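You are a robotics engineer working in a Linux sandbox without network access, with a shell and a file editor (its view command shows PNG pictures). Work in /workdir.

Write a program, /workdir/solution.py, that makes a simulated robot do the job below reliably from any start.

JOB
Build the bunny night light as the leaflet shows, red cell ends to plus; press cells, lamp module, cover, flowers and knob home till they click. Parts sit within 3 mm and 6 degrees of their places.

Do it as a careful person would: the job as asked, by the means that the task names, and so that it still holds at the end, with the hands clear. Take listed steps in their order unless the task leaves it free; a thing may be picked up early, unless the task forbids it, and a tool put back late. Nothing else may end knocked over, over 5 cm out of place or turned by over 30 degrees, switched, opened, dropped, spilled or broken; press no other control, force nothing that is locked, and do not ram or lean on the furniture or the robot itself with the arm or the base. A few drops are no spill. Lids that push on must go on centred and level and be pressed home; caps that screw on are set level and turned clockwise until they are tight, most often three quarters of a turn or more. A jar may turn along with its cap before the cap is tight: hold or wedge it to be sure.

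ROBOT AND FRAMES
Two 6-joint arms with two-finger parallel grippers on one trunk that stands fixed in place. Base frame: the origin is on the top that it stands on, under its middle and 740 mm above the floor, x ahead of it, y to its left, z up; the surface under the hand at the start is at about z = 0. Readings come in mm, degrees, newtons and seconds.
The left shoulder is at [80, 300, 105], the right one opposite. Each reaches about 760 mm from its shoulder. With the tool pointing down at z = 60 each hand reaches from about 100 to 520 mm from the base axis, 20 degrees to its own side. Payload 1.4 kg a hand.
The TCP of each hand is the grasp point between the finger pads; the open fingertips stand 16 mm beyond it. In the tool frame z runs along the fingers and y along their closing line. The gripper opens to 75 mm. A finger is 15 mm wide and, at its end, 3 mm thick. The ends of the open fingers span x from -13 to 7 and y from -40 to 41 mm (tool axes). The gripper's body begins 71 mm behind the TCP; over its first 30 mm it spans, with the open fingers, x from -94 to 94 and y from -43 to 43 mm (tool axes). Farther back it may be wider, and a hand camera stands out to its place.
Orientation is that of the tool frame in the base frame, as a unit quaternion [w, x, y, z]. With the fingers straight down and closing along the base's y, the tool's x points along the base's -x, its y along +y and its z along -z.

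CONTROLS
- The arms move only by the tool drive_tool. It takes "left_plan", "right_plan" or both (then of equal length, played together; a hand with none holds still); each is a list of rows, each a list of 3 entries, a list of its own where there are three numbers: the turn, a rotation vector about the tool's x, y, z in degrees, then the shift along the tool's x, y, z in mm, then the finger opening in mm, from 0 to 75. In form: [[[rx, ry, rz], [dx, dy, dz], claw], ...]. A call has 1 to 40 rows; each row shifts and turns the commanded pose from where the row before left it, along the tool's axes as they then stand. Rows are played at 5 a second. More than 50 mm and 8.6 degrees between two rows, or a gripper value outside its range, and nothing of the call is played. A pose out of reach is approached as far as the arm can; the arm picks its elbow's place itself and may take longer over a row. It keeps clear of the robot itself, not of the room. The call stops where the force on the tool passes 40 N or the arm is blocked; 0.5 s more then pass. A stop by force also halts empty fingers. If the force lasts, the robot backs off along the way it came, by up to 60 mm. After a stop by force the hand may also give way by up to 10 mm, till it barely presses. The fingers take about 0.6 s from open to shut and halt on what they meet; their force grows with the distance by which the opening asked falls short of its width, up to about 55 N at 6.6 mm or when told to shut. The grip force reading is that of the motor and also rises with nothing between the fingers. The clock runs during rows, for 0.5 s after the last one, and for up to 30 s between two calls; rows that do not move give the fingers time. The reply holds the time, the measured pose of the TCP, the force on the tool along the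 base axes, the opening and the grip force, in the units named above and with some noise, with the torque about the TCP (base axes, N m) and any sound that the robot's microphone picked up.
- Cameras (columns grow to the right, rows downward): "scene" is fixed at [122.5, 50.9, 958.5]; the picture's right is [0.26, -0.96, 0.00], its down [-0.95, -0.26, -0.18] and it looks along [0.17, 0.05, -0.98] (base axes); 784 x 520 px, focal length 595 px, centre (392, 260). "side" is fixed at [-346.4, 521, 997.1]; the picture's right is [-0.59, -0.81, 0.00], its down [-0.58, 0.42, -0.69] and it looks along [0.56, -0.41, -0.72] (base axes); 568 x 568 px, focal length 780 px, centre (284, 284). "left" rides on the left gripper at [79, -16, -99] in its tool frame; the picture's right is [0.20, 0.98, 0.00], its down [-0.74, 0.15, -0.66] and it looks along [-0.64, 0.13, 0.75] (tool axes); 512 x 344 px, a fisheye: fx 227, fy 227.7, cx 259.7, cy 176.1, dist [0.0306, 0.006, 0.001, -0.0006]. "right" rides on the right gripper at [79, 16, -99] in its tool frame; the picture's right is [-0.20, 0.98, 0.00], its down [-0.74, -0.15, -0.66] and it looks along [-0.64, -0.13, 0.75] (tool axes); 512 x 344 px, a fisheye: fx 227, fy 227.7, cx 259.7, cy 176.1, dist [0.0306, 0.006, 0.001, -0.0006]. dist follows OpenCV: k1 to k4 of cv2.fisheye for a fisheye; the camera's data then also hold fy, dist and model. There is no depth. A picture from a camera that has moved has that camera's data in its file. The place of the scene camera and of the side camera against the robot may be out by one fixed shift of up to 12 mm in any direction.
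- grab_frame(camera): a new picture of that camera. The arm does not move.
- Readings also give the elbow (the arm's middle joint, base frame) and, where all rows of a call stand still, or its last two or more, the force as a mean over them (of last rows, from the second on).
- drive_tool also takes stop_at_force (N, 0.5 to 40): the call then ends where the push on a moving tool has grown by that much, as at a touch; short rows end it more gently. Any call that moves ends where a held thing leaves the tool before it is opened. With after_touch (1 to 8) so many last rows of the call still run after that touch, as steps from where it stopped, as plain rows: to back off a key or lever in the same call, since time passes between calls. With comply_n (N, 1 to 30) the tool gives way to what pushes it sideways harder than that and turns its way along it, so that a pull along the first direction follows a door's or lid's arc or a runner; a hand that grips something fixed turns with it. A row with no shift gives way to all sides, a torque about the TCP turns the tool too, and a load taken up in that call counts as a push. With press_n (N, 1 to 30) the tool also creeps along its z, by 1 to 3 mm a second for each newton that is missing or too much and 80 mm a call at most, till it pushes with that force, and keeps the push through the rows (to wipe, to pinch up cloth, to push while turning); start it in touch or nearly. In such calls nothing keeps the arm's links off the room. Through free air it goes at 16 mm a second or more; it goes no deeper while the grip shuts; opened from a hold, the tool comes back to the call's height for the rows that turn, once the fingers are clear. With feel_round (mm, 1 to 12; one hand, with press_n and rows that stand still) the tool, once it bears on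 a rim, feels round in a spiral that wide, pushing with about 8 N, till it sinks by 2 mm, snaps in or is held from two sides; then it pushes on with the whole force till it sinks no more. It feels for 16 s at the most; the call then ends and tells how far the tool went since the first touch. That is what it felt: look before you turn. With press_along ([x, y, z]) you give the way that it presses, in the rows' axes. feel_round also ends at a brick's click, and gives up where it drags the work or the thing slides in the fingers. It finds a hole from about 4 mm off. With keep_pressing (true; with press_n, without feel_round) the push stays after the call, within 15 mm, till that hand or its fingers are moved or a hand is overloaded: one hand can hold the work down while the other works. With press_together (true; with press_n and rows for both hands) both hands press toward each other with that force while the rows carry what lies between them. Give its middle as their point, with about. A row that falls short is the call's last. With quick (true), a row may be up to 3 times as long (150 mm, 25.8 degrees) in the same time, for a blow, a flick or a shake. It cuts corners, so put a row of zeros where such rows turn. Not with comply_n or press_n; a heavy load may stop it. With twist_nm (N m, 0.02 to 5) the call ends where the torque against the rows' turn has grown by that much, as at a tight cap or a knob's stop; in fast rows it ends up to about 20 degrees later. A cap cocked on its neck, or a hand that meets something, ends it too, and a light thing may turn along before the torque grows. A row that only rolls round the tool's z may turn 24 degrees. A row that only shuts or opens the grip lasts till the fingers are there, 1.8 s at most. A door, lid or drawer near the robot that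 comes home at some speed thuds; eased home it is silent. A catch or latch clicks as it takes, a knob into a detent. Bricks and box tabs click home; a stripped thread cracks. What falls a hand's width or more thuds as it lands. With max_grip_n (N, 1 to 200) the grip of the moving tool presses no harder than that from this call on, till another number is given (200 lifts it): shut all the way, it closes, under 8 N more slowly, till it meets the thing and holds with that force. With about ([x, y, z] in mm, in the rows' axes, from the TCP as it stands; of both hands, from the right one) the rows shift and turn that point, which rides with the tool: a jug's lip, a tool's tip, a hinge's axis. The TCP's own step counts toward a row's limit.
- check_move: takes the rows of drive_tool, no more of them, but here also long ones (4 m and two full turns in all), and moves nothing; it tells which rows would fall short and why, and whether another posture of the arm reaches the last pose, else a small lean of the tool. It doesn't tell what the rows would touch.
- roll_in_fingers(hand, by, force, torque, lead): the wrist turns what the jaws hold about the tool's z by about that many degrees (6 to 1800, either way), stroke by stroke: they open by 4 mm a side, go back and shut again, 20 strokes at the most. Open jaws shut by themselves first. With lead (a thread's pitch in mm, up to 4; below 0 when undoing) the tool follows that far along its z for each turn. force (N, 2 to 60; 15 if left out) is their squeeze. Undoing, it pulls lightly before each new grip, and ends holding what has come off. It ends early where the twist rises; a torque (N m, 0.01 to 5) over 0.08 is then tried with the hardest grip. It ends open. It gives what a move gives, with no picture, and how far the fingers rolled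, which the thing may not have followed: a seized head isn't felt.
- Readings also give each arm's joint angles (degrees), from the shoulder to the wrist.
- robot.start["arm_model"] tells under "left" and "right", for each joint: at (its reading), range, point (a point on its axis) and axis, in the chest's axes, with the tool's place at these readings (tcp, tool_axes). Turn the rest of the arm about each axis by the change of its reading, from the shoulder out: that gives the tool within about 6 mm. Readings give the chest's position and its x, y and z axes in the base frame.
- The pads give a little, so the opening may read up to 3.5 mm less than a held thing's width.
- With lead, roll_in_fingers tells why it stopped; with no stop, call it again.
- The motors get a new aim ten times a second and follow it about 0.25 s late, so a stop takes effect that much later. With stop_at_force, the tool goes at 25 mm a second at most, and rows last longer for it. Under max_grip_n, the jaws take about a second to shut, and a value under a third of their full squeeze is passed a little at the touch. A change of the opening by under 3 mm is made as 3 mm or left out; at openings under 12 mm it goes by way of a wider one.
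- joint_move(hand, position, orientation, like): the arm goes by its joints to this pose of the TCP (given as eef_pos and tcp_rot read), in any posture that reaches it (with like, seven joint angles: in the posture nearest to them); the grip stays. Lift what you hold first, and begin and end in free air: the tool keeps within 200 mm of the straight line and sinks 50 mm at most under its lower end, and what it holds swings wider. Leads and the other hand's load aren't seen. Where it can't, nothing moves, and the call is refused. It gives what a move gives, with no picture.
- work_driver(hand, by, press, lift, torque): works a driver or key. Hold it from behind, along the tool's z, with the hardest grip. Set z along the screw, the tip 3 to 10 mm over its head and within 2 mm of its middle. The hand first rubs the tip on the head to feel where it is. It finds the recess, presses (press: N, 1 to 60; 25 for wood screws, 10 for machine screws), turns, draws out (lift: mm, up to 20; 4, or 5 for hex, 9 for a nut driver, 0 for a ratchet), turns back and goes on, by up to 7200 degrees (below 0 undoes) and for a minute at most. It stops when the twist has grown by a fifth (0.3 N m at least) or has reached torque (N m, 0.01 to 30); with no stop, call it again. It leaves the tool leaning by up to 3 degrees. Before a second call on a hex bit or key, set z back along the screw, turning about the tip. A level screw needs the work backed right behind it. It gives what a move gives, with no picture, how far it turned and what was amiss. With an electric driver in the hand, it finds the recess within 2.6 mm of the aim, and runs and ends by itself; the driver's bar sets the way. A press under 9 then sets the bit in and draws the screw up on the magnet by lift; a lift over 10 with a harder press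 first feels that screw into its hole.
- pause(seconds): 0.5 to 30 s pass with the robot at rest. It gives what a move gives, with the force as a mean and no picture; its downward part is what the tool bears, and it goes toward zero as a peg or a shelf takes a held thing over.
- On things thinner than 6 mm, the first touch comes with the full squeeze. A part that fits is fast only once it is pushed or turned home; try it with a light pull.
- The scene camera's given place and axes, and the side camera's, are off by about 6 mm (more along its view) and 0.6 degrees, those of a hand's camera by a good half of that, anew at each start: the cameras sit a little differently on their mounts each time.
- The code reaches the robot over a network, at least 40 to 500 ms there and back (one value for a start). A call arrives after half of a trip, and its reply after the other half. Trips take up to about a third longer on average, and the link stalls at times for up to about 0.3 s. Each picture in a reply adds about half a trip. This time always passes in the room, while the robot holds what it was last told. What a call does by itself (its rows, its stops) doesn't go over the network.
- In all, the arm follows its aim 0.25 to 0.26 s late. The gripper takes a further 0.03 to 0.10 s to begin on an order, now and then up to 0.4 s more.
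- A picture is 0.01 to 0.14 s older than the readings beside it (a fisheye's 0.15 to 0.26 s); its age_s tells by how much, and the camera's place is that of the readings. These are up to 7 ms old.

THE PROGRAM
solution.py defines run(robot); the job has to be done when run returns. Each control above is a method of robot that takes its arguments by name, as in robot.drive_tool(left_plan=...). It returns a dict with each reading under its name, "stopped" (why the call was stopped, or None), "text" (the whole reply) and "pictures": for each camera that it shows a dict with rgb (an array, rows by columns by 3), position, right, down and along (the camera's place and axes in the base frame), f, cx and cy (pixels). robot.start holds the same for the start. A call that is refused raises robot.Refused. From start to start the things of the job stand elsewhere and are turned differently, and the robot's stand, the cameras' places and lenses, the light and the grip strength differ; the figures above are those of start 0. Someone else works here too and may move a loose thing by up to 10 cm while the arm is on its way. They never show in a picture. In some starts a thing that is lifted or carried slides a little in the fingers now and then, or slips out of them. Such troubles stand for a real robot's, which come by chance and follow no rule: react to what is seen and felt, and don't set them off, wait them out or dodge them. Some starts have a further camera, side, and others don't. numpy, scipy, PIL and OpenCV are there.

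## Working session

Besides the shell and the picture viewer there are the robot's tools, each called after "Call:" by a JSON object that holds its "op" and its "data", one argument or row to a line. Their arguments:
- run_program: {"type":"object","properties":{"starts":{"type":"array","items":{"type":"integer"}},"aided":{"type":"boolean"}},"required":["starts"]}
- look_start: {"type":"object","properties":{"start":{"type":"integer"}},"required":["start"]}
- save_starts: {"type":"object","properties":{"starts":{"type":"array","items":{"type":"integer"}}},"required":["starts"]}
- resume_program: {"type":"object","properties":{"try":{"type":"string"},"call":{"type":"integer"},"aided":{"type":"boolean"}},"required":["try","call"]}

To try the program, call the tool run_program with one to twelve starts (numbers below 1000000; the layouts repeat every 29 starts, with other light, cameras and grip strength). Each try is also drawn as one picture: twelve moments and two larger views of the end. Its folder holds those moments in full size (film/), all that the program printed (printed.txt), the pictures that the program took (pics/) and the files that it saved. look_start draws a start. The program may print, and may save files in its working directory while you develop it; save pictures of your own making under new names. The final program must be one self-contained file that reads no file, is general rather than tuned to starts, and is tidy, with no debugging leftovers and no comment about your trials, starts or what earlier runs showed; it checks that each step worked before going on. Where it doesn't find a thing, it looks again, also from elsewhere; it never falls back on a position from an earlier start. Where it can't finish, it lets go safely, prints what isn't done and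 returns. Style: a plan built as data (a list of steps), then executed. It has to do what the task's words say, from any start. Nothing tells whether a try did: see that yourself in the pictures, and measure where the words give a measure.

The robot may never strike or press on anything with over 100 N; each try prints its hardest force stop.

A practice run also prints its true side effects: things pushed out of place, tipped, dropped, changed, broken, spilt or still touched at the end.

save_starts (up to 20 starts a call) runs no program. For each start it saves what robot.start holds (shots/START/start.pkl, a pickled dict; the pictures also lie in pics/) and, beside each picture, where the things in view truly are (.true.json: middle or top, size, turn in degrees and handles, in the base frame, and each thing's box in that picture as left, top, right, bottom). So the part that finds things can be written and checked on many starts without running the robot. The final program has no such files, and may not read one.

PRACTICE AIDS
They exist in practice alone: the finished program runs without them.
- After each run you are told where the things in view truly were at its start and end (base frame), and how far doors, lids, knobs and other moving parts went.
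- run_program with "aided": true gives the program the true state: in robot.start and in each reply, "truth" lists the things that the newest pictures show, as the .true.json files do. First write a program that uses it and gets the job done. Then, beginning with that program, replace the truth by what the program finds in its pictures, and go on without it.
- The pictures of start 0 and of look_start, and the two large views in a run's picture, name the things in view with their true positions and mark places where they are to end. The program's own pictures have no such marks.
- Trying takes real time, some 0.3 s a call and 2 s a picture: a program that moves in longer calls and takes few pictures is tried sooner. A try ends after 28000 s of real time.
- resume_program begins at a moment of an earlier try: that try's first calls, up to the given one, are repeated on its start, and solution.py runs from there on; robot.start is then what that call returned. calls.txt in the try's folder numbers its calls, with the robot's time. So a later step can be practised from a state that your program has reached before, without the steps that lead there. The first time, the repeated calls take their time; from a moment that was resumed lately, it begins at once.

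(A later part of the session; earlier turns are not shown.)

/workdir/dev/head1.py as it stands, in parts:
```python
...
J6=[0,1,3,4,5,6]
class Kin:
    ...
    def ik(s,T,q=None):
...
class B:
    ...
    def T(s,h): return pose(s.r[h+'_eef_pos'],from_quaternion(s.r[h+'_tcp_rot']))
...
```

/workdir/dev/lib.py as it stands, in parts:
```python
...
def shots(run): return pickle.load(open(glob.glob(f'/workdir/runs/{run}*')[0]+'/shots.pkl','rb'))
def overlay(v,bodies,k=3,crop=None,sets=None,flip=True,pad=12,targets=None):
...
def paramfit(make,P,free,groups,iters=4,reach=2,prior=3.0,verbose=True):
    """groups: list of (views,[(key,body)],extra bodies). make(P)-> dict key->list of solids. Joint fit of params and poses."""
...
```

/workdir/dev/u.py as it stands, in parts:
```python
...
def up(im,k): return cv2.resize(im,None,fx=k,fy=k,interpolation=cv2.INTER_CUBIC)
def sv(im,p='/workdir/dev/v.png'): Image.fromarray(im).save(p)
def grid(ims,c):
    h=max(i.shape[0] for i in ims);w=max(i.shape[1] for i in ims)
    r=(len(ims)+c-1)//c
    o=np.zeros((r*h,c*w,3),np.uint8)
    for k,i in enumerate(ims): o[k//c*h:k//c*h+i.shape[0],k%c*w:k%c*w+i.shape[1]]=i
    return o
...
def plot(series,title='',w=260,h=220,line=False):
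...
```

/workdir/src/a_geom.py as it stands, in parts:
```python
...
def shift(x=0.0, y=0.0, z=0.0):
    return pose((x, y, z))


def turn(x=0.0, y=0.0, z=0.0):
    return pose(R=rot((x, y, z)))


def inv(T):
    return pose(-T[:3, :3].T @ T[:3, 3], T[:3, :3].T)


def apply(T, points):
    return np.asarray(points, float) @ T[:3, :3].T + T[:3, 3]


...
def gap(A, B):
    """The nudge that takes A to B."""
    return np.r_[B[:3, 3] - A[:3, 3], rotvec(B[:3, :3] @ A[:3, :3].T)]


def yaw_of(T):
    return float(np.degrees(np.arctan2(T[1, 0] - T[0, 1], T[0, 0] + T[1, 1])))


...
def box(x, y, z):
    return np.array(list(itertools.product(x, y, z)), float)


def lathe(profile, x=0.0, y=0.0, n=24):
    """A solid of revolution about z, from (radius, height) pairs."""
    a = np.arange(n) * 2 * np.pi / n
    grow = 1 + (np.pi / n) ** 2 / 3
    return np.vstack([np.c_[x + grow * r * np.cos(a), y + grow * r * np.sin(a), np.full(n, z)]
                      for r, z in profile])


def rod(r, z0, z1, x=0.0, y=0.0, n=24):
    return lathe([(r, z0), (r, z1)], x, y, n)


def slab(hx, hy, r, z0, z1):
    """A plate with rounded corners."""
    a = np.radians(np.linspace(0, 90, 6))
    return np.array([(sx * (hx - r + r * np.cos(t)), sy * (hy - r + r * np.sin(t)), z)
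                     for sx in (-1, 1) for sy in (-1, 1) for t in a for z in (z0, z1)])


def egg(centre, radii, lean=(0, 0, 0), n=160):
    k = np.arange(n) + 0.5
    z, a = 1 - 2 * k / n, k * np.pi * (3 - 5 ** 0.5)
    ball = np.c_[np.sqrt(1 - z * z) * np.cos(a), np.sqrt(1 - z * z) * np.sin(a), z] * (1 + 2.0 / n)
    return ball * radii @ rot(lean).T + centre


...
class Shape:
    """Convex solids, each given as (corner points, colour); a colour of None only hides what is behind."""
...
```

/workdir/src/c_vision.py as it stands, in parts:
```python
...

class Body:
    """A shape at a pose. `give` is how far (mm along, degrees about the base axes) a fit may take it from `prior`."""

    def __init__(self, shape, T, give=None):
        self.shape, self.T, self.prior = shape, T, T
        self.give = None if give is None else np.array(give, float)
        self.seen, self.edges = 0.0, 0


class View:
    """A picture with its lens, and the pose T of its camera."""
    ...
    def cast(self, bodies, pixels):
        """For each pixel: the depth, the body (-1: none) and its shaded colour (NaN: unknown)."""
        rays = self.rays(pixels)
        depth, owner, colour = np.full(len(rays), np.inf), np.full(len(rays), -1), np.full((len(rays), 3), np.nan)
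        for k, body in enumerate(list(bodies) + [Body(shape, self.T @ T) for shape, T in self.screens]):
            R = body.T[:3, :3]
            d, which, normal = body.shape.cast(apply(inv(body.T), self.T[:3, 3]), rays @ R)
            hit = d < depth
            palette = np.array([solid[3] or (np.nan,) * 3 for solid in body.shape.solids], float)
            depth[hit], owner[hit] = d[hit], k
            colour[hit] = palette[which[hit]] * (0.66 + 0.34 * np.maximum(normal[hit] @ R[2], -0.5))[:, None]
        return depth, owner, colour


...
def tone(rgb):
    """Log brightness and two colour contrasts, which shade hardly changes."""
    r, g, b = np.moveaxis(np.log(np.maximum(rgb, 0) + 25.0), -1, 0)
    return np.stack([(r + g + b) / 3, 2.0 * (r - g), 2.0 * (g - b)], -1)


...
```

View /workdir/dev/v.png

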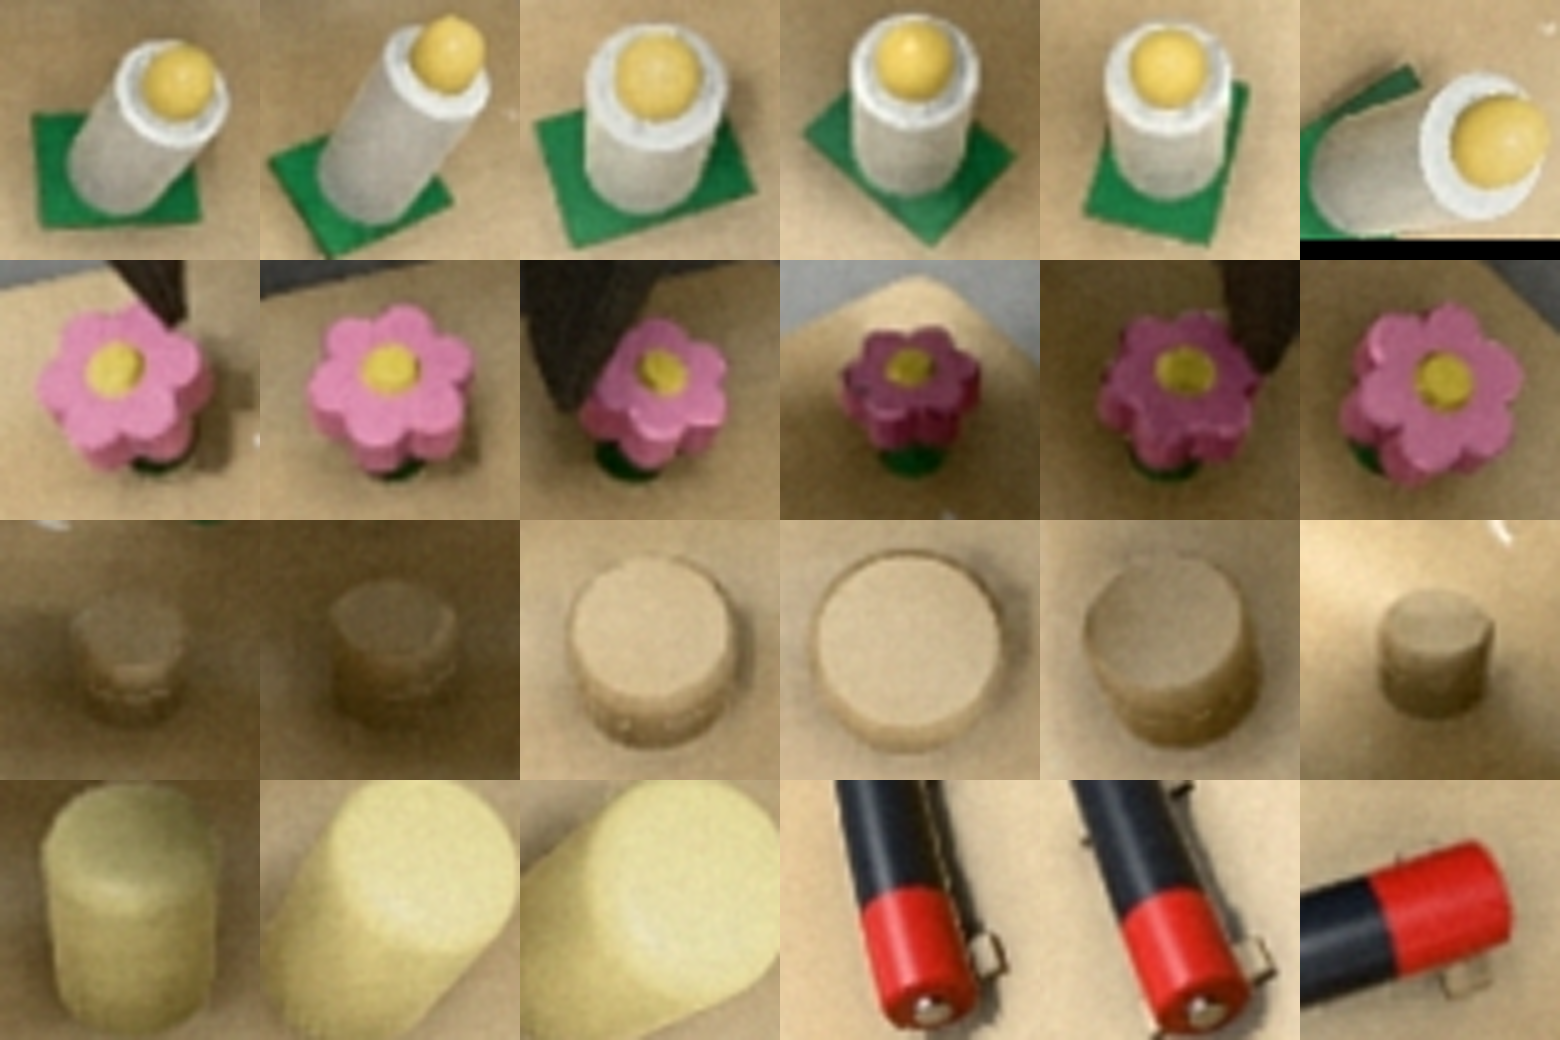

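```bash
cd /workdir/dev && cat > fit1.py <<'E'
from lib import *
WOOD=(205,172,120);GREEN=(25,120,60);WH=(225,225,222);YEL=(225,185,75);PINK=(225,120,165);K=(42,44,50);RED=(200,40,40);DG=(25,85,35);ST=(190,190,195)
def along_x(p): return p[:,[2,0,1]]
def make(P):
    globals().update(P)
    o={}
    o['board']=[(slab(bx,by,br,0,9),WOOD)]
    o['cell']=[(along_x(rod(cr,c0,c1)),K),(along_x(rod(cr,c1,c2)),RED),(along_x(rod(2.6,c2,25,n=12)),ST)]
    o['lamp']=[(box((-lx,lx),(-ly,ly),(0,lt)),GREEN),(rod(lr,lt,lh),WH),(egg((0,0,ez),(er,er,eh),n=100),YEL)]
    o['flower']=[(rod(fr,f0,f1,fa*np.cos(a),fa*np.sin(a),12),PINK) for a in np.radians(np.arange(6)*60+fy)]+[(rod(fa,f0,f1,n=12),PINK),(lathe([(yr,f1),(yr*.8,(f1+yh)/2+.3),(yr*.3,yh)],n=12),(200,170,45)),(rod(gr,0,gh,n=16),DG),(rod(sr,gh,f0,n=12),DG)]
    o['knob']=[(lathe([(kr,0),(kr,kh-kc),(kt,kh)]),(190,160,110))]
    o['diffuser']=[(lathe([(dr,0),(dr,dh-dc),(dt,dh)]),(222,212,140))]
    return o
P=dict(bx=100,by=110,br=8,cr=7,c0=-25,c1=8,c2=24,lx=13,ly=9.5,lt=1.6,lr=7.5,lh=31,ez=34,er=4.5,eh=5,fr=4,fa=7,f0=11,f1=18,fy=0,yr=3.5,yh=20,gr=5,gh=1.5,sr=2.5,kr=11,kh=17,kc=1.5,kt=9.5,dr=13,dh=35,dc=2,dt=11)
KEY={'battery cell':'cell','lamp module':'lamp','pink flower peg':'flower','wooden dimmer knob':'knob','yellow diffuser':'diffuser','night light fittings board':'board'}
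def truth(n,cam='scene'):
    t=json.load(open(f'/workdir/shots/{n}/pics/000_{cam}.true.json'));return t['things'] if isinstance(t,dict) else t
if __name__=='__main__':
    S=shots('004_start0');sh={k:Shape(s) for k,s in make(P).items()}
    kb=[]
    for t in truth(0):
        if t['name'] in KEY:
            k=KEY[t['name']];z={'cell':16,'board':0}.get(k,9)
            kb.append((k,Body(sh[k],shift(*t['centre'][:2],z)@turn(z=-87),[.5,.5,.01,.01,.01,1 if k!='flower' else 10])))
    B=[b for k,b in kb];V=[]
    for i in range(8):
        v=View(S[f'f{i}']['pic'],[6,6,6,3,3,3]);gs=[b.give for b in B]
        for b in B:b.give=None
        best=None
        for d in ([0,0,0],[2,0,0],[-2,0,0],[0,2,0],[0,-2,0],[3,3,0],[-3,3,0],[3,-3,0],[-3,-3,0]):
            v.T=v.prior@turn(*d);fit([v],B,(14,14,10,8,5,3,2));sc=np.mean([b.seen for b in B if b.edges>10])
            if best is None or sc>best[0]:best=(sc,v.T)
        v.T=best[1];print(i,best[0],gap(v.prior,v.T));V.append(v)
        for b,g in zip(B,gs):b.give=g
    paramfit(make,P,[k for k in P if k not in('fy','gh','sr','bx','by')],[(V,kb,[])],iters=6,reach=2)
    for k,b in kb:print(k,apply(inv(kb[-1][1].T),b.T[:3,3]),round(yaw_of(b.T),1),round(b.seen,2))
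    pickle.dump((P,[v.T for v in V],[b.T for b in B]),open('fit1.pkl','wb'))
    sv(grid([overlay(V[i],B,3,(120,20,400,240)) for i in(1,3,6,7)],2))
E
time python fit1.py
```

```text
0 0.4307830069690001 [-0.63  3.01 -3.85  0.47 -1.56 -1.38]
1 0.37452772084296576 [ 0.98 -0.7  -2.89  0.68 -1.45 -1.55]
2 0.4919053183615795 [ 0.01  1.06 -3.34  0.17 -1.7  -1.37]
3 0.43105347260174764 [-1.48  3.38 -2.76  0.69 -1.36 -1.58]
4 0.4194296326796021 [-1.54 -2.62 -0.12  0.07 -1.31 -1.07]
5 0.4010978343382008 [ 1.37 -1.66 -3.27  0.5  -1.71 -1.54]
6 0.47654230579861 [ 0.21  1.98 -4.51 -0.21 -1.89 -1.25]
7 0.45503158288936896 [-2.84  3.39 -3.43  0.52 -1.67 -1.85]
0 n 5179 mad 0.265 seen 0.631 step 1.88
1 n 5132 mad 0.193 seen 0.697 step 0.8
2 n 5317 mad 0.185 seen 0.683 step 0.4
3 n 5395 mad 0.181 seen 0.672 step 0.37
4 n 5378 mad 0.185 seen 0.687 step 0.33
5 n 5376 mad 0.181 seen 0.69 step 0.98
br=7.69(0.41), cr=6.76(0.04), c0=-24.87(0.29), c1=8.86(0.27), c2=23.74(0.29), lx=12.88(0.10), ly=9.52(0.09), lt=2.45(0.28), lr=8.11(0.04), lh=29.91(0.20), ez=32.50(0.24), er=5.06(0.08), eh=5.39(0.55), fr=4.04(0.08), fa=7.06(0.10), f0=12.77(0.23), f1=19.78(0.18), yr=3.67(0.12), yh=22.87(0.57), gr=5.55(0.17), kr=11.03(0.14), kh=16.97(2.18), kc=1.53(2.18), kt=9.50(3.00), dr=13.04(0.21), dh=32.97(0.26), dc=3.58(1.64), dt=12.57(0.08)
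diffuser [45.1   4.49  9.  ] -87.1 0.39
cell [-55.2  -75.36  16.  ] -86.6 0.67
cell [-55.11 -30.2   16.  ] -86.5 0.69
lamp [ 40.35 -60.23   9.  ] -86.7 0.87
knob [-19.82  22.14   9.  ] -87.0 0.43
flower [-60.06  78.11   9.  ] -87.8 0.53
flower [-4.89 78.09  9.  ] -86.9 0.64
flower [50.23 78.07  9.  ] -87.6 0.5
board [ 0.  0. -0.] -86.5 0.89
real	0m11.947s
user	0m14.785s
sys	0m0.112s
```

View /workdir/dev/v.png

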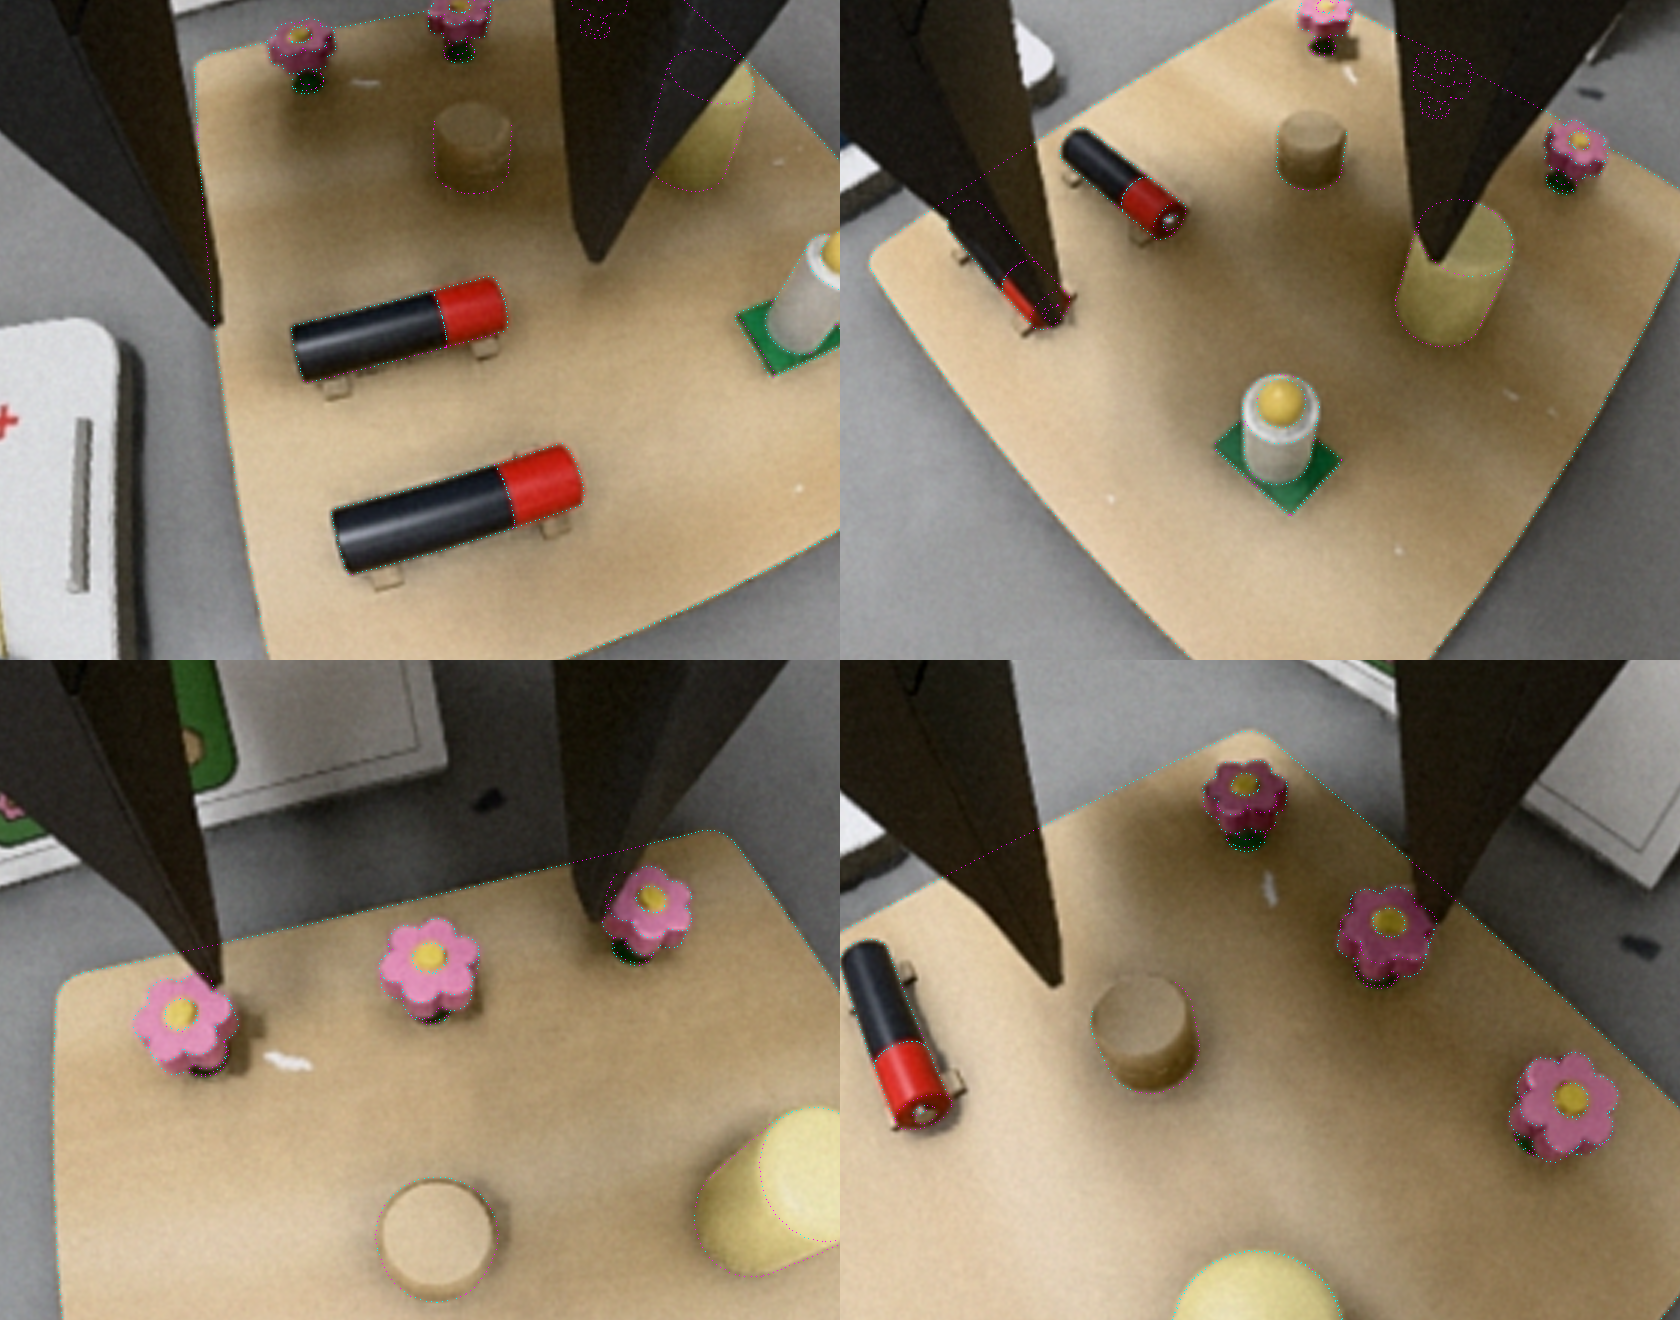

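```bash
cd /workdir/dev && cat > t.py <<'E'
from lib import *
S=shots('004_start0')
sv(grid([up(S[f'c{i}']['pic']['rgb'][::-1,::-1][100:,100:420],2) for i in (1,4,5,6,7,8)],2))
for i in range(9): print(i,S[f'c{i}']['read']['left_eef_pos'],S[f'c{i}']['read']['left_tcp_rot'])
E
python t.py
```

```text
0 [382.4, 245.7, 97.2] [-0.008, 0.001, 1.0, -0.003]
1 [381.7, 245.8, 76.1] [0.002, -0.003, 1.0, -0.001]
2 [380.0, 244.2, 78.7] [-0.003, 0.569, 0.823, 0.002]
3 [380.4, 244.6, 82.5] [0.004, -0.566, 0.825, 0.0]
4 [330.4, 245.4, 118.2] [0.0, -0.01, 1.0, 0.002]
5 [231.9, 201.9, 121.1] [0.003, 0.004, 1.0, -0.002]
6 [217.0, 197.2, 122.0] [0.005, 0.571, 0.821, -0.001]
7 [216.1, 199.5, 120.3] [0.0, 0.906, 0.424, -0.002]
8 [213.3, 198.6, 120.7] [-0.001, 0.987, 0.158, 0.001]
```

View /workdir/dev/v.png

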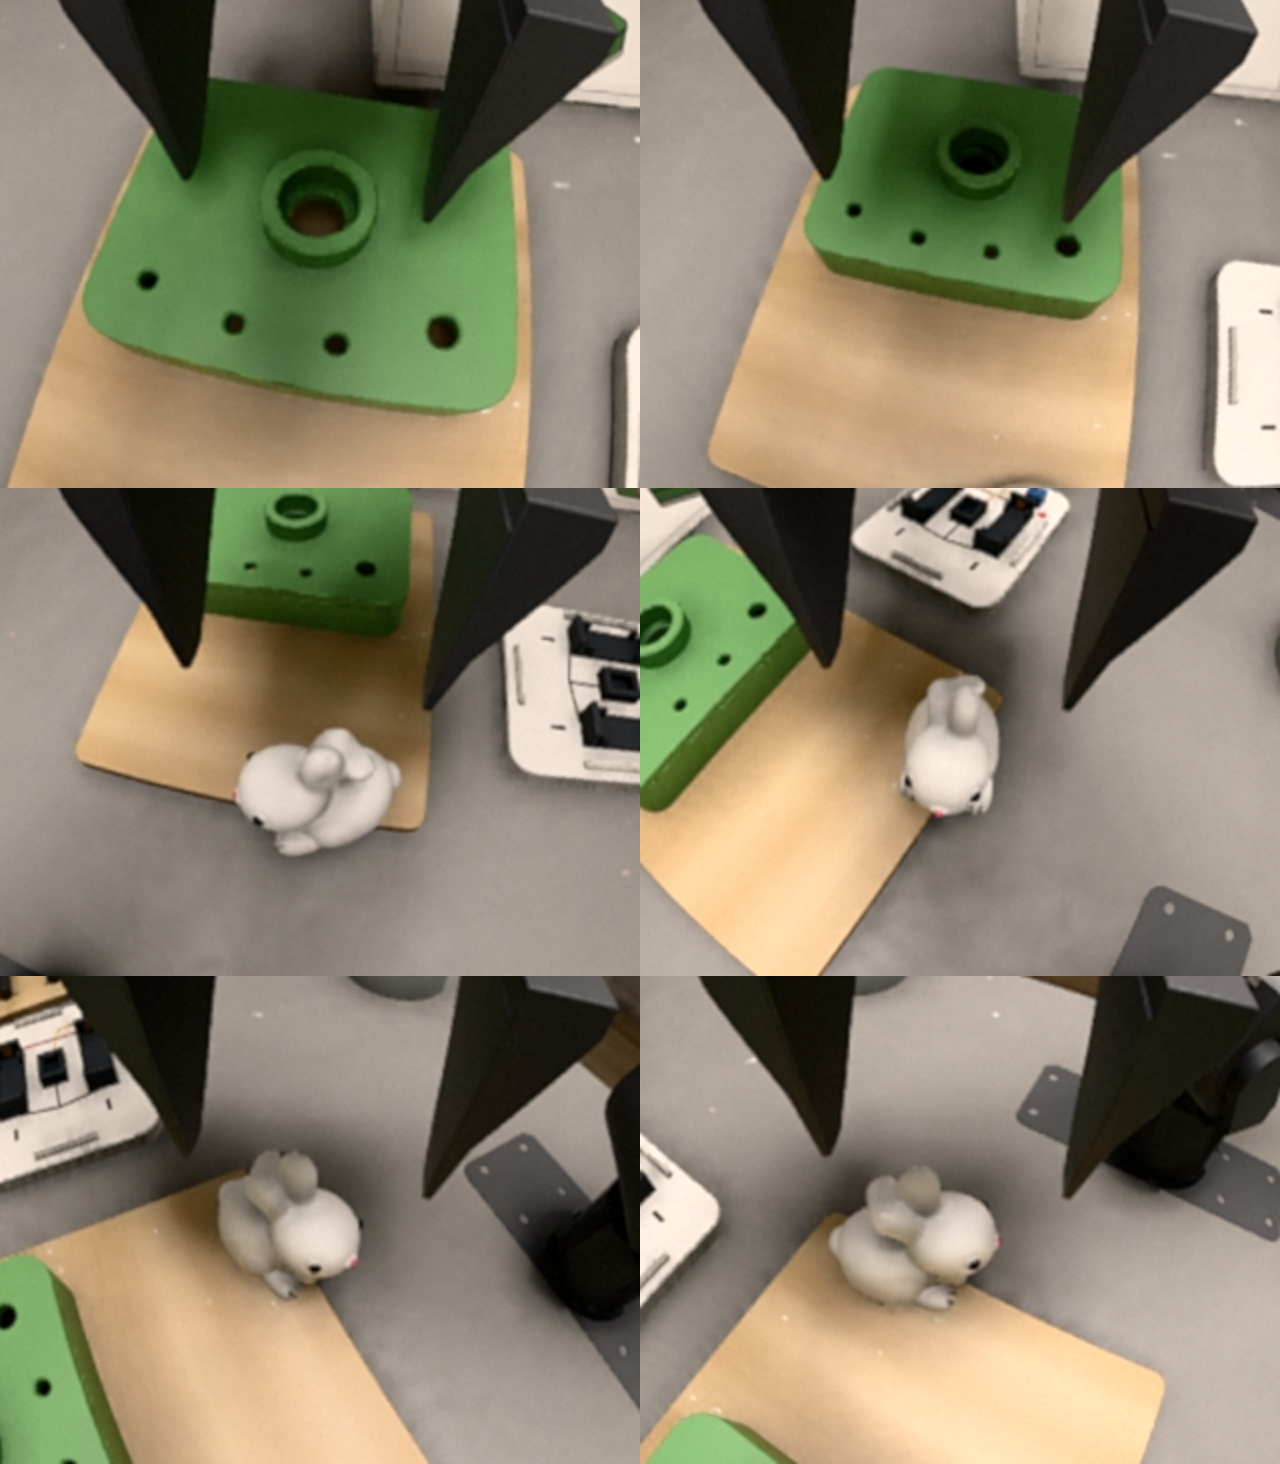

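```bash
cd /workdir/dev && cat > fit2.py <<'E'
from fit1 import *
G=(85,150,75);HOLE=(25,40,20);BORE=(35,75,28)
def make(P):
    globals().update(P)
    o={}
    o['board']=[(slab(bx,by,br,0,9),WOOD)]
    o['cover']=[(slab(hx,hy,cr,0,h),G),(rod(ro,h,ht),G),(rod(ri,ht,ht+.05),BORE)]+[(rod(r,h,h+.05,x,y,16),HOLE) for x,y,r in((x1,y1,fr),(x2,y2,fr),(x3,y3,fr),(x4,y4,kr))]
    return o
P=dict(bx=95,by=120,br=8,hx=74,hy=59,cr=15,h=34,ro=19,ri=13.7,ht=46,x1=-48,y1=-34,x2=-16,y2=-42,x3=16,y3=-42,x4=48,y4=-34,fr=3,kr=4.5)
KEY={'green lamp cover':'cover','night light cover board':'board'}
if __name__=='__main__':
    S=shots('004_start0');sh={k:Shape(s) for k,s in make(P).items()}
    kb=[]
    for t in truth(0):
        if t['name'] in KEY:
            k=KEY[t['name']];z={'cell':16,'board':0}.get(k,9)
            kb.append((k,Body(sh[k],shift(*t['centre'][:2],z)@turn(z=t['yaw']),[.5,.5,.01,.01,.01,1 ])))
    B=[b for k,b in kb];V=[]
    for i in range(9):
        v=View(S[f'c{i}']['pic'],[6,6,6,3,3,3]);gs=[b.give for b in B]
        for b in B:b.give=None
        best=None
        for d in ([0,0,0],[2,0,0],[-2,0,0],[0,2,0],[0,-2,0],[3,3,0],[-3,3,0],[3,-3,0],[-3,-3,0]):
            v.T=v.prior@turn(*d);fit([v],B,(14,14,10,8,5,3,2));sc=np.mean([b.seen for b in B if b.edges>10])
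            if best is None or sc>best[0]:best=(sc,v.T)
        v.T=best[1];print(i,best[0],gap(v.prior,v.T));V.append(v)
        for b,g in zip(B,gs):b.give=g
    paramfit(make,P,[k for k in P if k not in('bx','by','hx','ht')],[(V[:7],kb,[])],iters=4,reach=5)
    paramfit(make,P,[k for k in P if k not in('bx','by','hx')],[(V[:7],kb,[])],iters=5,reach=2)
    for k,b in kb:print(k,apply(inv(kb[-1][1].T),b.T[:3,3]),round(yaw_of(b.T),1),round(b.seen,2))
    pickle.dump((P,[v.T for v in V],[b.T for b in B]),open('fit2.pkl','wb'))
    sv(grid([overlay(V[i],B,3,(140,0,400,210)) for i in(1,2,3,4)],2))
E
time python fit2.py
```

```text
0 0.7515151515151515 [ 5.02  5.25 10.75 -0.42  3.28  0.21]
1 0.7343075633773308 [ 4.47  5.63 10.64 -0.34  3.2   0.21]
2 0.6239299090422685 [7.69 6.63 7.82 0.39 3.84 0.4 ]
3 0.6921470342522974 [ 1.87 -0.6   5.79 -0.18  2.79  0.07]
4 0.6526984126984127 [3.68 3.29 9.65 0.15 2.96 0.36]
5 0.5501039412837809 [4.55 3.44 6.11 1.39 2.82 0.42]
6 0.6025784869829001 [ 7.66  7.76  6.18  2.14  2.82 -0.  ]
7 0.6416497633536173 [5.36 5.63 0.81 2.81 1.92 0.47]
8 0.8297554347826087 [ 9.79  2.21 -3.5   3.36  3.23  0.2 ]
0 n 3350 mad 0.36 seen 0.596 step 3.0
1 n 3352 mad 0.237 seen 0.635 step 1.62
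2 n 3404 mad 0.231 seen 0.646 step 0.43
3 n 3422 mad 0.224 seen 0.646 step 0.12
br=7.79(0.54), hy=58.98(0.07), cr=14.49(0.26), h=32.20(0.13), ro=20.18(0.24), ri=13.73(0.05), x1=-52.07(0.20), y1=-36.10(0.21), x2=-19.00(0.19), y2=-43.19(0.21), x3=13.94(0.21), y3=-43.34(0.23), x4=47.81(0.16), y4=-34.21(0.18), fr=3.35(0.08), kr=5.65(0.12)
0 n 3418 mad 0.185 seen 0.651 step 0.33
1 n 3414 mad 0.184 seen 0.652 step 0.18
2 n 3413 mad 0.185 seen 0.651 step 0.16
3 n 3414 mad 0.178 seen 0.652 step 0.11
4 n 3408 mad 0.185 seen 0.655 step 0.07
br=8.10(0.58), hy=59.02(0.07), cr=14.37(0.28), h=32.08(0.16), ro=19.62(0.28), ri=13.68(0.06), ht=45.42(0.20), x1=-52.05(0.21), y1=-36.19(0.24), x2=-19.05(0.24), y2=-43.37(0.22), x3=13.99(0.22), y3=-43.41(0.25), x4=47.89(0.18), y4=-34.28(0.20), fr=3.37(0.09), kr=5.65(0.13)
cover [ 0.17 50.11  9.  ] -88.8 0.61
board [-0.  0.  0.] -88.9 0.78
real	0m6.164s
user	0m8.468s
sys	0m0.188s
```

View /workdir/dev/v.png

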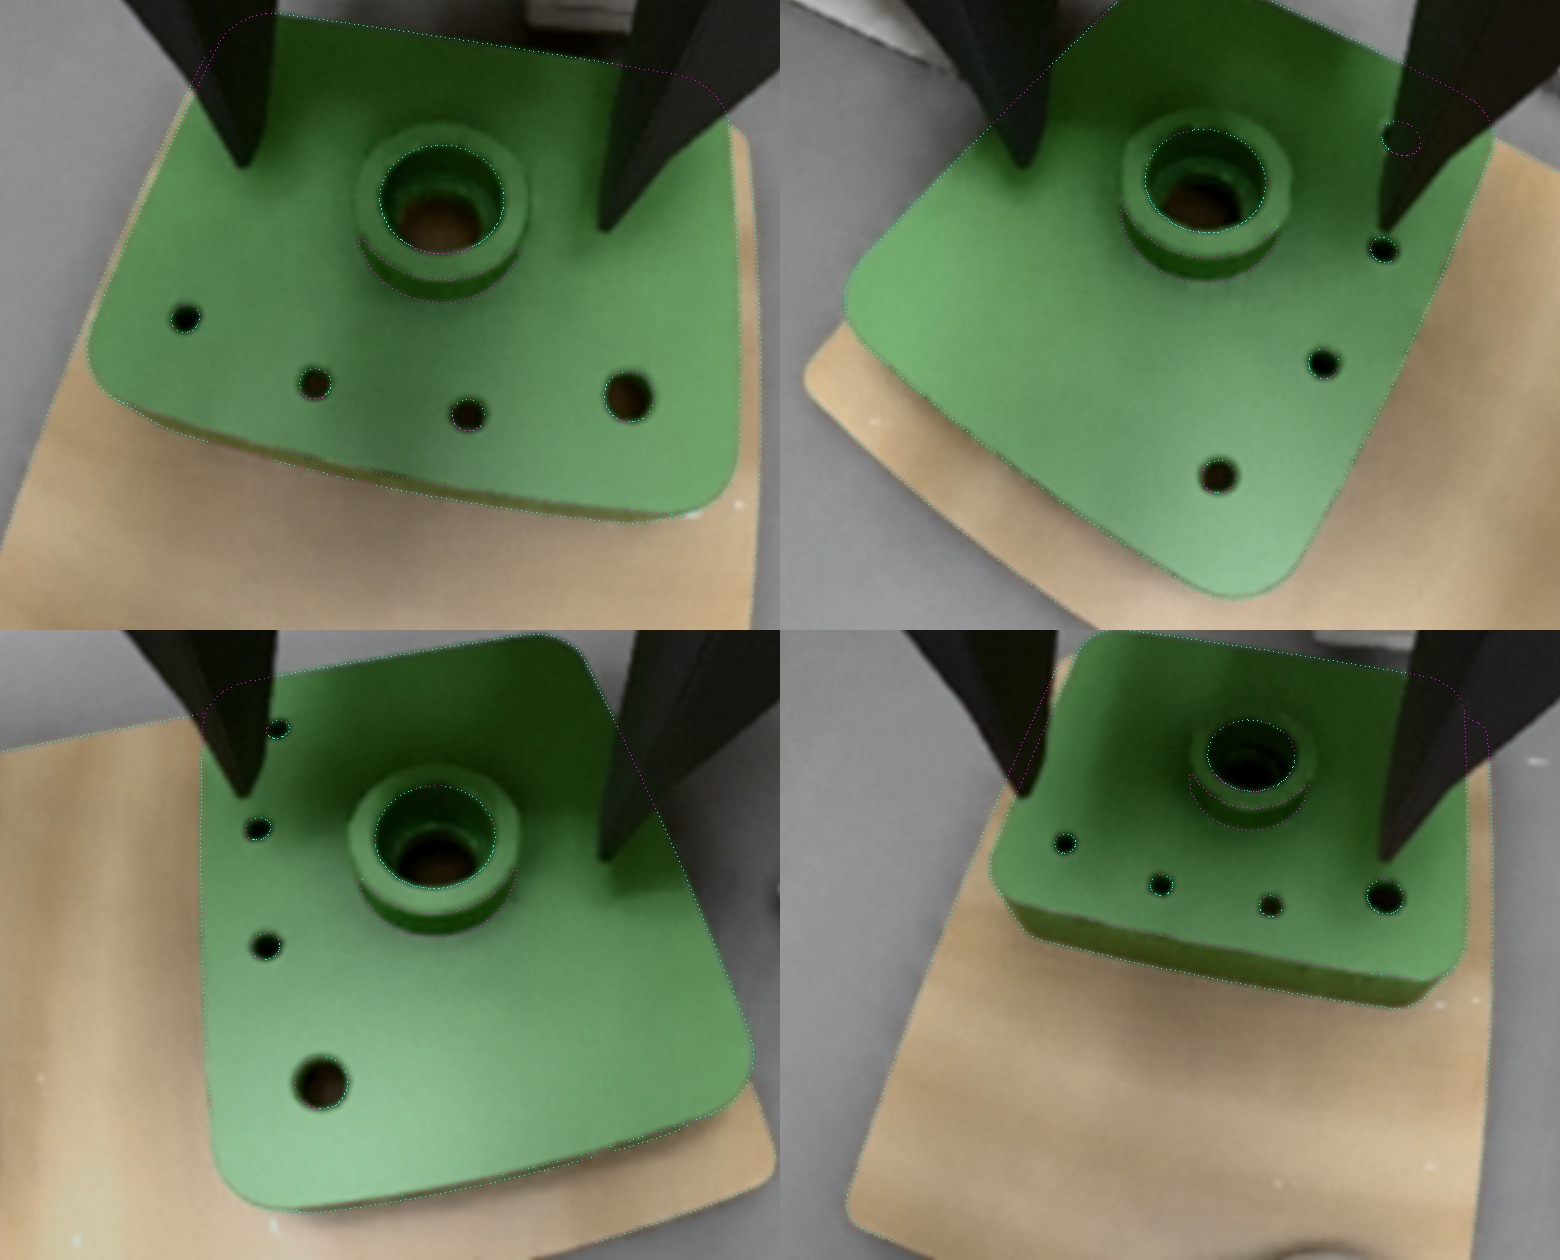

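```bash
cd /workdir && python - <<'E'
import re
s=open('src/c_vision.py').read()
s=s.replace("""            colour[hit] = palette[which[hit]] * (0.66 + 0.34 * np.maximum(normal[hit] @ R[2], -0.5))[:, None]
""","""            light = 0.72 + 0.28 * np.maximum(normal[hit] @ R[2], -0.3)
            colour[hit] = (palette[which[hit]] + VEIL) * light[:, None] - VEIL
""")
s=s.replace("""    r, g, b = np.moveaxis(np.log(np.maximum(rgb, 0) + 25.0), -1, 0)
    return np.stack([(r + g + b) / 3, 2.0 * (r - g), 2.0 * (g - b)], -1)""","""    r, g, b = np.moveaxis(np.log(np.maximum(rgb, 0) + VEIL), -1, 0)
    return np.stack([(r + g + b) / 2, 2.7 * (r - g), 2.7 * (g - b)], -1)""")
s=s.replace("""class Body:""","""VEIL = 70.0  # added to a colour, it makes the camera's response to shade about proportional


class Body:""",1)
open('src/c_vision.py','w').write(s)
E
cd dev && python fit2.py | tail -4 && python fit1.py | tail -11 && python - <<'E'
from lib import *
for run in('005_start0','006_start0'):
    S=shots(run);print(run,len(S['log']),[ (len(l[1])) for l in S['log']][:200])
E
cat ../runs/005_start0/printed.txt | head -5; cat ../runs/006_start0/printed.txt | cut -c1-150 | head -70
```

```text
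4 n 3449 mad 0.206 seen 0.79 step 0.08
br=8.21(0.58), hy=59.02(0.07), cr=14.36(0.28), h=31.99(0.15), ro=19.64(0.08), ri=13.65(0.06), ht=45.21(0.18), x1=-52.04(0.18), y1=-36.15(0.20), x2=-19.09(0.17), y2=-43.35(0.17), x3=14.01(0.17), y3=-43.34(0.17), x4=47.82(0.15), y4=-34.29(0.15), fr=3.39(0.07), kr=5.59(0.10)
cover [ 0.16 50.1   9.  ] -88.8 0.8
board [ 0.  0. -0.] -88.9 0.77
5 n 5435 mad 0.187 seen 0.703 step 0.15
br=7.74(0.39), cr=6.74(0.04), c0=-24.83(0.28), c1=8.87(0.26), c2=23.70(0.28), lx=12.93(0.10), ly=9.53(0.09), lt=2.40(0.27), lr=8.09(0.04), lh=29.88(0.20), ez=32.46(0.25), er=5.10(0.09), eh=5.29(0.62), fr=4.07(0.07), fa=7.06(0.09), f0=12.76(0.23), f1=19.63(0.18), yr=3.67(0.13), yh=22.83(0.62), gr=5.71(0.16), kr=11.01(0.11), kh=16.93(2.15), kc=1.57(2.15), kt=9.50(3.00), dr=13.06(0.20), dh=34.35(0.29), dc=2.93(0.63), dt=11.58(0.12)
diffuser [45.29  4.69  9.  ] -87.0 0.26
cell [-55.2  -75.36  16.  ] -86.6 0.71
cell [-55.09 -30.17  16.  ] -86.6 0.77
lamp [ 40.35 -60.22   9.  ] -86.7 0.91
knob [-19.9   22.17   9.  ] -87.0 0.6
flower [-60.08  78.12   9.  ] -87.4 0.57
flower [-4.97 78.07  9.  ] -86.9 0.67
flower [50.19 78.15  9.  ] -86.6 0.51
board [0. 0. 0.] -86.5 0.89
005_start0 95 [1, 8, 1, 1, 1, 1, 1, 1, 1, 1, 1, 1, 1, 1, 1, 1, 1, 1, 1, 1, 1, 1, 1, 1, 1, 1, 1, 10, 10, 10, 10, 10, 10, 16, 16, 16, 16, 16, 16, 16, 16, 16, 16, 16, 16, 18, 2, 2, 27, 15, 23, 12, 2, 2, 11, 28, 33, 18, 2, 2, 14, 16, 12, 35, 2, 2, 26, 12, 4, 16, 18, 2, 2, 16, 19, 13, 9, 2, 2, 24, 14, 8, 22, 2, 2, 30, 25, 7, 7, 2, 2, 8, 11, 12, 20]
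006_start0 87 [1, 8, 1, 1, 1, 1, 1, 1, 1, 1, 1, 1, 1, 1, 1, 1, 1, 1, 1, 1, 1, 1, 1, 1, 1, 1, 1, 1, 1, 1, 1, 1, 1, 1, 1, 1, 1, 1, 1, 1, 1, 1, 1, 1, 1, 1, 1, 1, 1, 1, 1, 1, 1, 1, 1, 1, 1, 1, 1, 1, 1, 1, 5, 5, 5, 9, 4, 4, 4, 4, 4, 4, 10, 4, 4, 4, 4, 4, 4, 7, 8, 10, 10, 4, 10, 4, 29]
right [300. -60. 100.] err [-4.3 -5.4  1.7 -0.2  0.6  0.1] F [-0.3, -0.7, -1.2] op 75.0 0.1
dith [-1.   0.3  0.2  0.   0.1  0.1] [0.11, -0.03, -0.01, 0.13, -0.09, -0.02]
dith [-0.2 -0.3 -1.2 -0.3  0.1  0. ] [0.08, 0.22, -0.0, 0.07, 0.17, 0.04]
dith [ 1.6  0.6 -1.2 -0.  -0.  -0.1] [-0.09, 0.34, -0.17, -0.19, 0.03, -0.04]
dith [-0.3 -1.3 -2.3 -0.4  0.3 -0. ] [-0.06, 0.23, 0.23, 0.03, 0.11, -0.04]
  !! ['right hand out of reach, approached as far as the arm can: row 4 (row 4: the arm would meet the other arm; short by 6.0 mm and 6.0 degrees)'] N
  !! ['right hand out of reach, approached as far as the arm can: row 2 (row 2: the arm would meet the other arm; short by 1.0 mm and 6.0 degrees)'] N
  !! ['right hand out of reach, approached as far as the arm can: row 1 (row 1: the arm would meet the other arm; short by 0.0 mm and 6.0 degrees)'] N
  !! ['right hand out of reach, approached as far as the arm can: row 1 (row 1: the arm would meet the other arm; short by 0.0 mm and 6.0 degrees)'] N
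  !! ['right hand out of reach, approached as far as the arm can: row 2 (row 2: the arm would meet the other arm; short by 0.0 mm and 7.0 degrees)'] N
```

```bash
cd /workdir/dev && cat > t.py <<'E'
from lib import *
S=shots('006_start0');k=Kin(S['start'],'right')
L=S['log'][2:62]
qc=np.array([k.ik(l[1][-1],np.array(l[3]['right_joint angles'])[J6]) for l in L]);qr=np.array([k.ik(l[2],np.array(l[3]['right_joint angles'])[J6]) for l in L])
pc=np.array([l[1][-1][:3,3] for l in L]);pr=np.array([l[2][:3,3] for l in L])
i=np.arange(len(L))
ims=[plot([(i,qc[:,j]),(i,qr[:,j])],f'j{j}',500,300,True) for j in range(6)]+[plot([(i,pc[:,j]),(i,pr[:,j])],f'xyz{j}',500,300,True) for j in range(3)]
sv(grid(ims,3))
E
python t.py
```

```text
(no output)
```

View /workdir/dev/v.png

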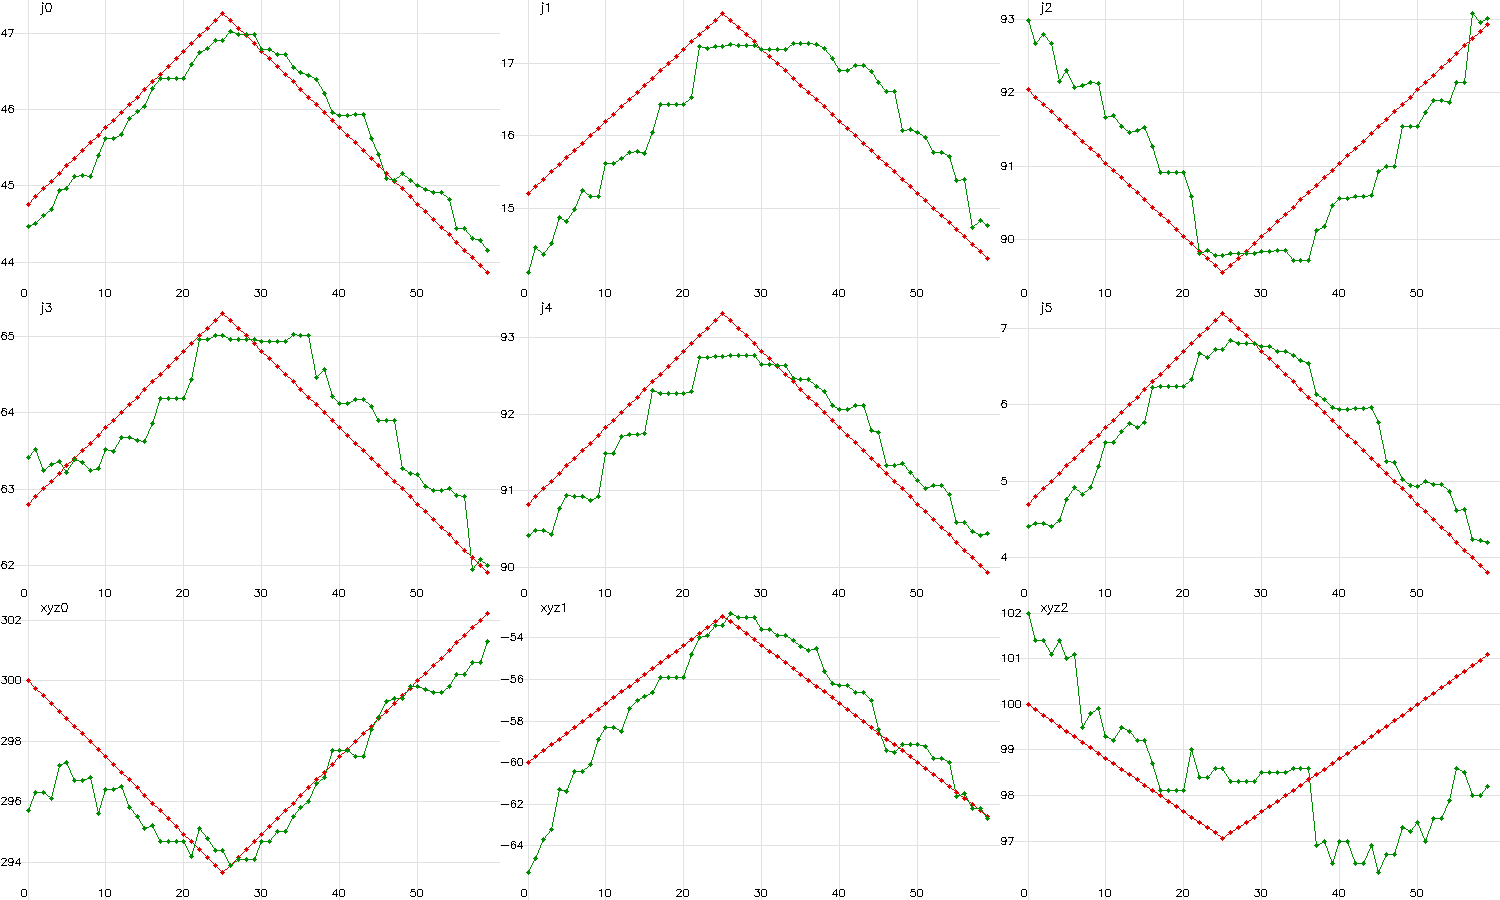

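```bash
cd /workdir/dev && cat fing.py && cat > t.py <<'E'
from lib import *
S=shots('006_start0');print([k for k in S])
ims=[]
for n in('ownr75','ownl75','ownr0','ownl0'):
    if n in S:
        im=S[n]['pic']['rgb'][::-1,::-1];im=(255*(im/255.)**.55).astype('u1')
        ims.append(up(im[100:240,130:380],3))
sv(grid(ims,2))
E
python t.py
```

```text
from lib import *
F=(34,34,34)
def finger(P,o):
    L=[(16,P['l0'],P['h0'],P['t0']),(P['zk'],P['l0']+(P['l2']-P['l0'])*(16-P['zk'])/61,P['h1'],P['t1']),(-45,P['l2'],P['h2'],P['t2'])]
    s=[]
    for sg in(-1,1):
        for a,b in zip(L,L[1:]):
            s.append((np.vstack([box((l,h),(sg*o/2,sg*(o/2+t)),(z,)) for z,l,h,t in(a,b)]),F))
    return s
P=dict(l0=-5,h0=5,t0=2,zk=-12,h1=10,t1=6,l2=-42,h2=14,t2=22)
def toolview(pic,rd,h):
    v=View(pic,[2,2,2,.3,.3,.3]);Tt=pose(rd[h+'_eef_pos'],from_quaternion(rd[h+'_tcp_rot']))
    v.T=v.prior=DOWN@inv(Tt)@v.T;return v
DOWN=turn(y=180)
if __name__=='__main__':
    V=[]
    for s in range(0,29):
        d=pickle.load(open(f'../shots/{s}/start.pkl','rb'))
        for h in('left','right'):V.append((toolview(d['pictures'][h],d,h),75))
    S=shots('006')
    for h in('left','right'):
        for o in(60,45,30,15):
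            s=S[f'own{h[0]}{o}'];V.append((toolview(s['pic'],s['read'],h),round(s['read'][h+'_opening'],1)))
    os_=sorted({o for v,o in V});print(os_)
    make=lambda P:{o:finger(P,o) for o in os_}
    G=[([v],[(o,Body(Shape(finger(P,o)),DOWN))],[]) for v,o in V]
    def init():
      for g in G:
        v=g[0][0];b=g[1][0][1];b.shape=Shape(finger(P,g[1][0][0]));v.T=v.prior
        sc,T=search(v,b,[b],[b.T],lattice(8,.6,v.T[:3,0],v.T[:3,1]))[0];v.T=b.T@inv(T)@v.T
        fit([v],[b],(4,3,2))
    init()
    paramfit(make,P,['l2','t1','t2','zk'],G,iters=4,reach=4,verbose=False);init();paramfit(make,P,['l2','t1','t2','zk','t0','l0','h0'],G,iters=4,reach=2,verbose=False);init()
    paramfit(make,P,[k for k in P if k!='z0'],G,iters=3,reach=1.5)
    D=np.array([gap(v.prior,v.T) for v,o in V]);print(D[0:58:2].mean(0),D[0:58:2].std(0));print(D[1:58:2].mean(0),D[1:58:2].std(0));print(D[[0,58,59,60,61,1,62,63,64,65]])
    sv(grid([overlay(g[0][0],[g[1][0][1]],3,crop=(150,110,400,250)) for g in (G[2],G[5],G[60],G[65])],2))
    pickle.dump(P,open('fing.pkl','wb'))
['start', 'ownr75', 'ownr60', 'ownr45', 'ownr30', 'ownr15', 'ownr0', 'ownl75', 'ownl60', 'ownl45', 'ownl30', 'ownl15', 'ownl0', 'x0', 'x1', 'x2', 'x3', 'x4', 'x5', 'x6', 'log']
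```

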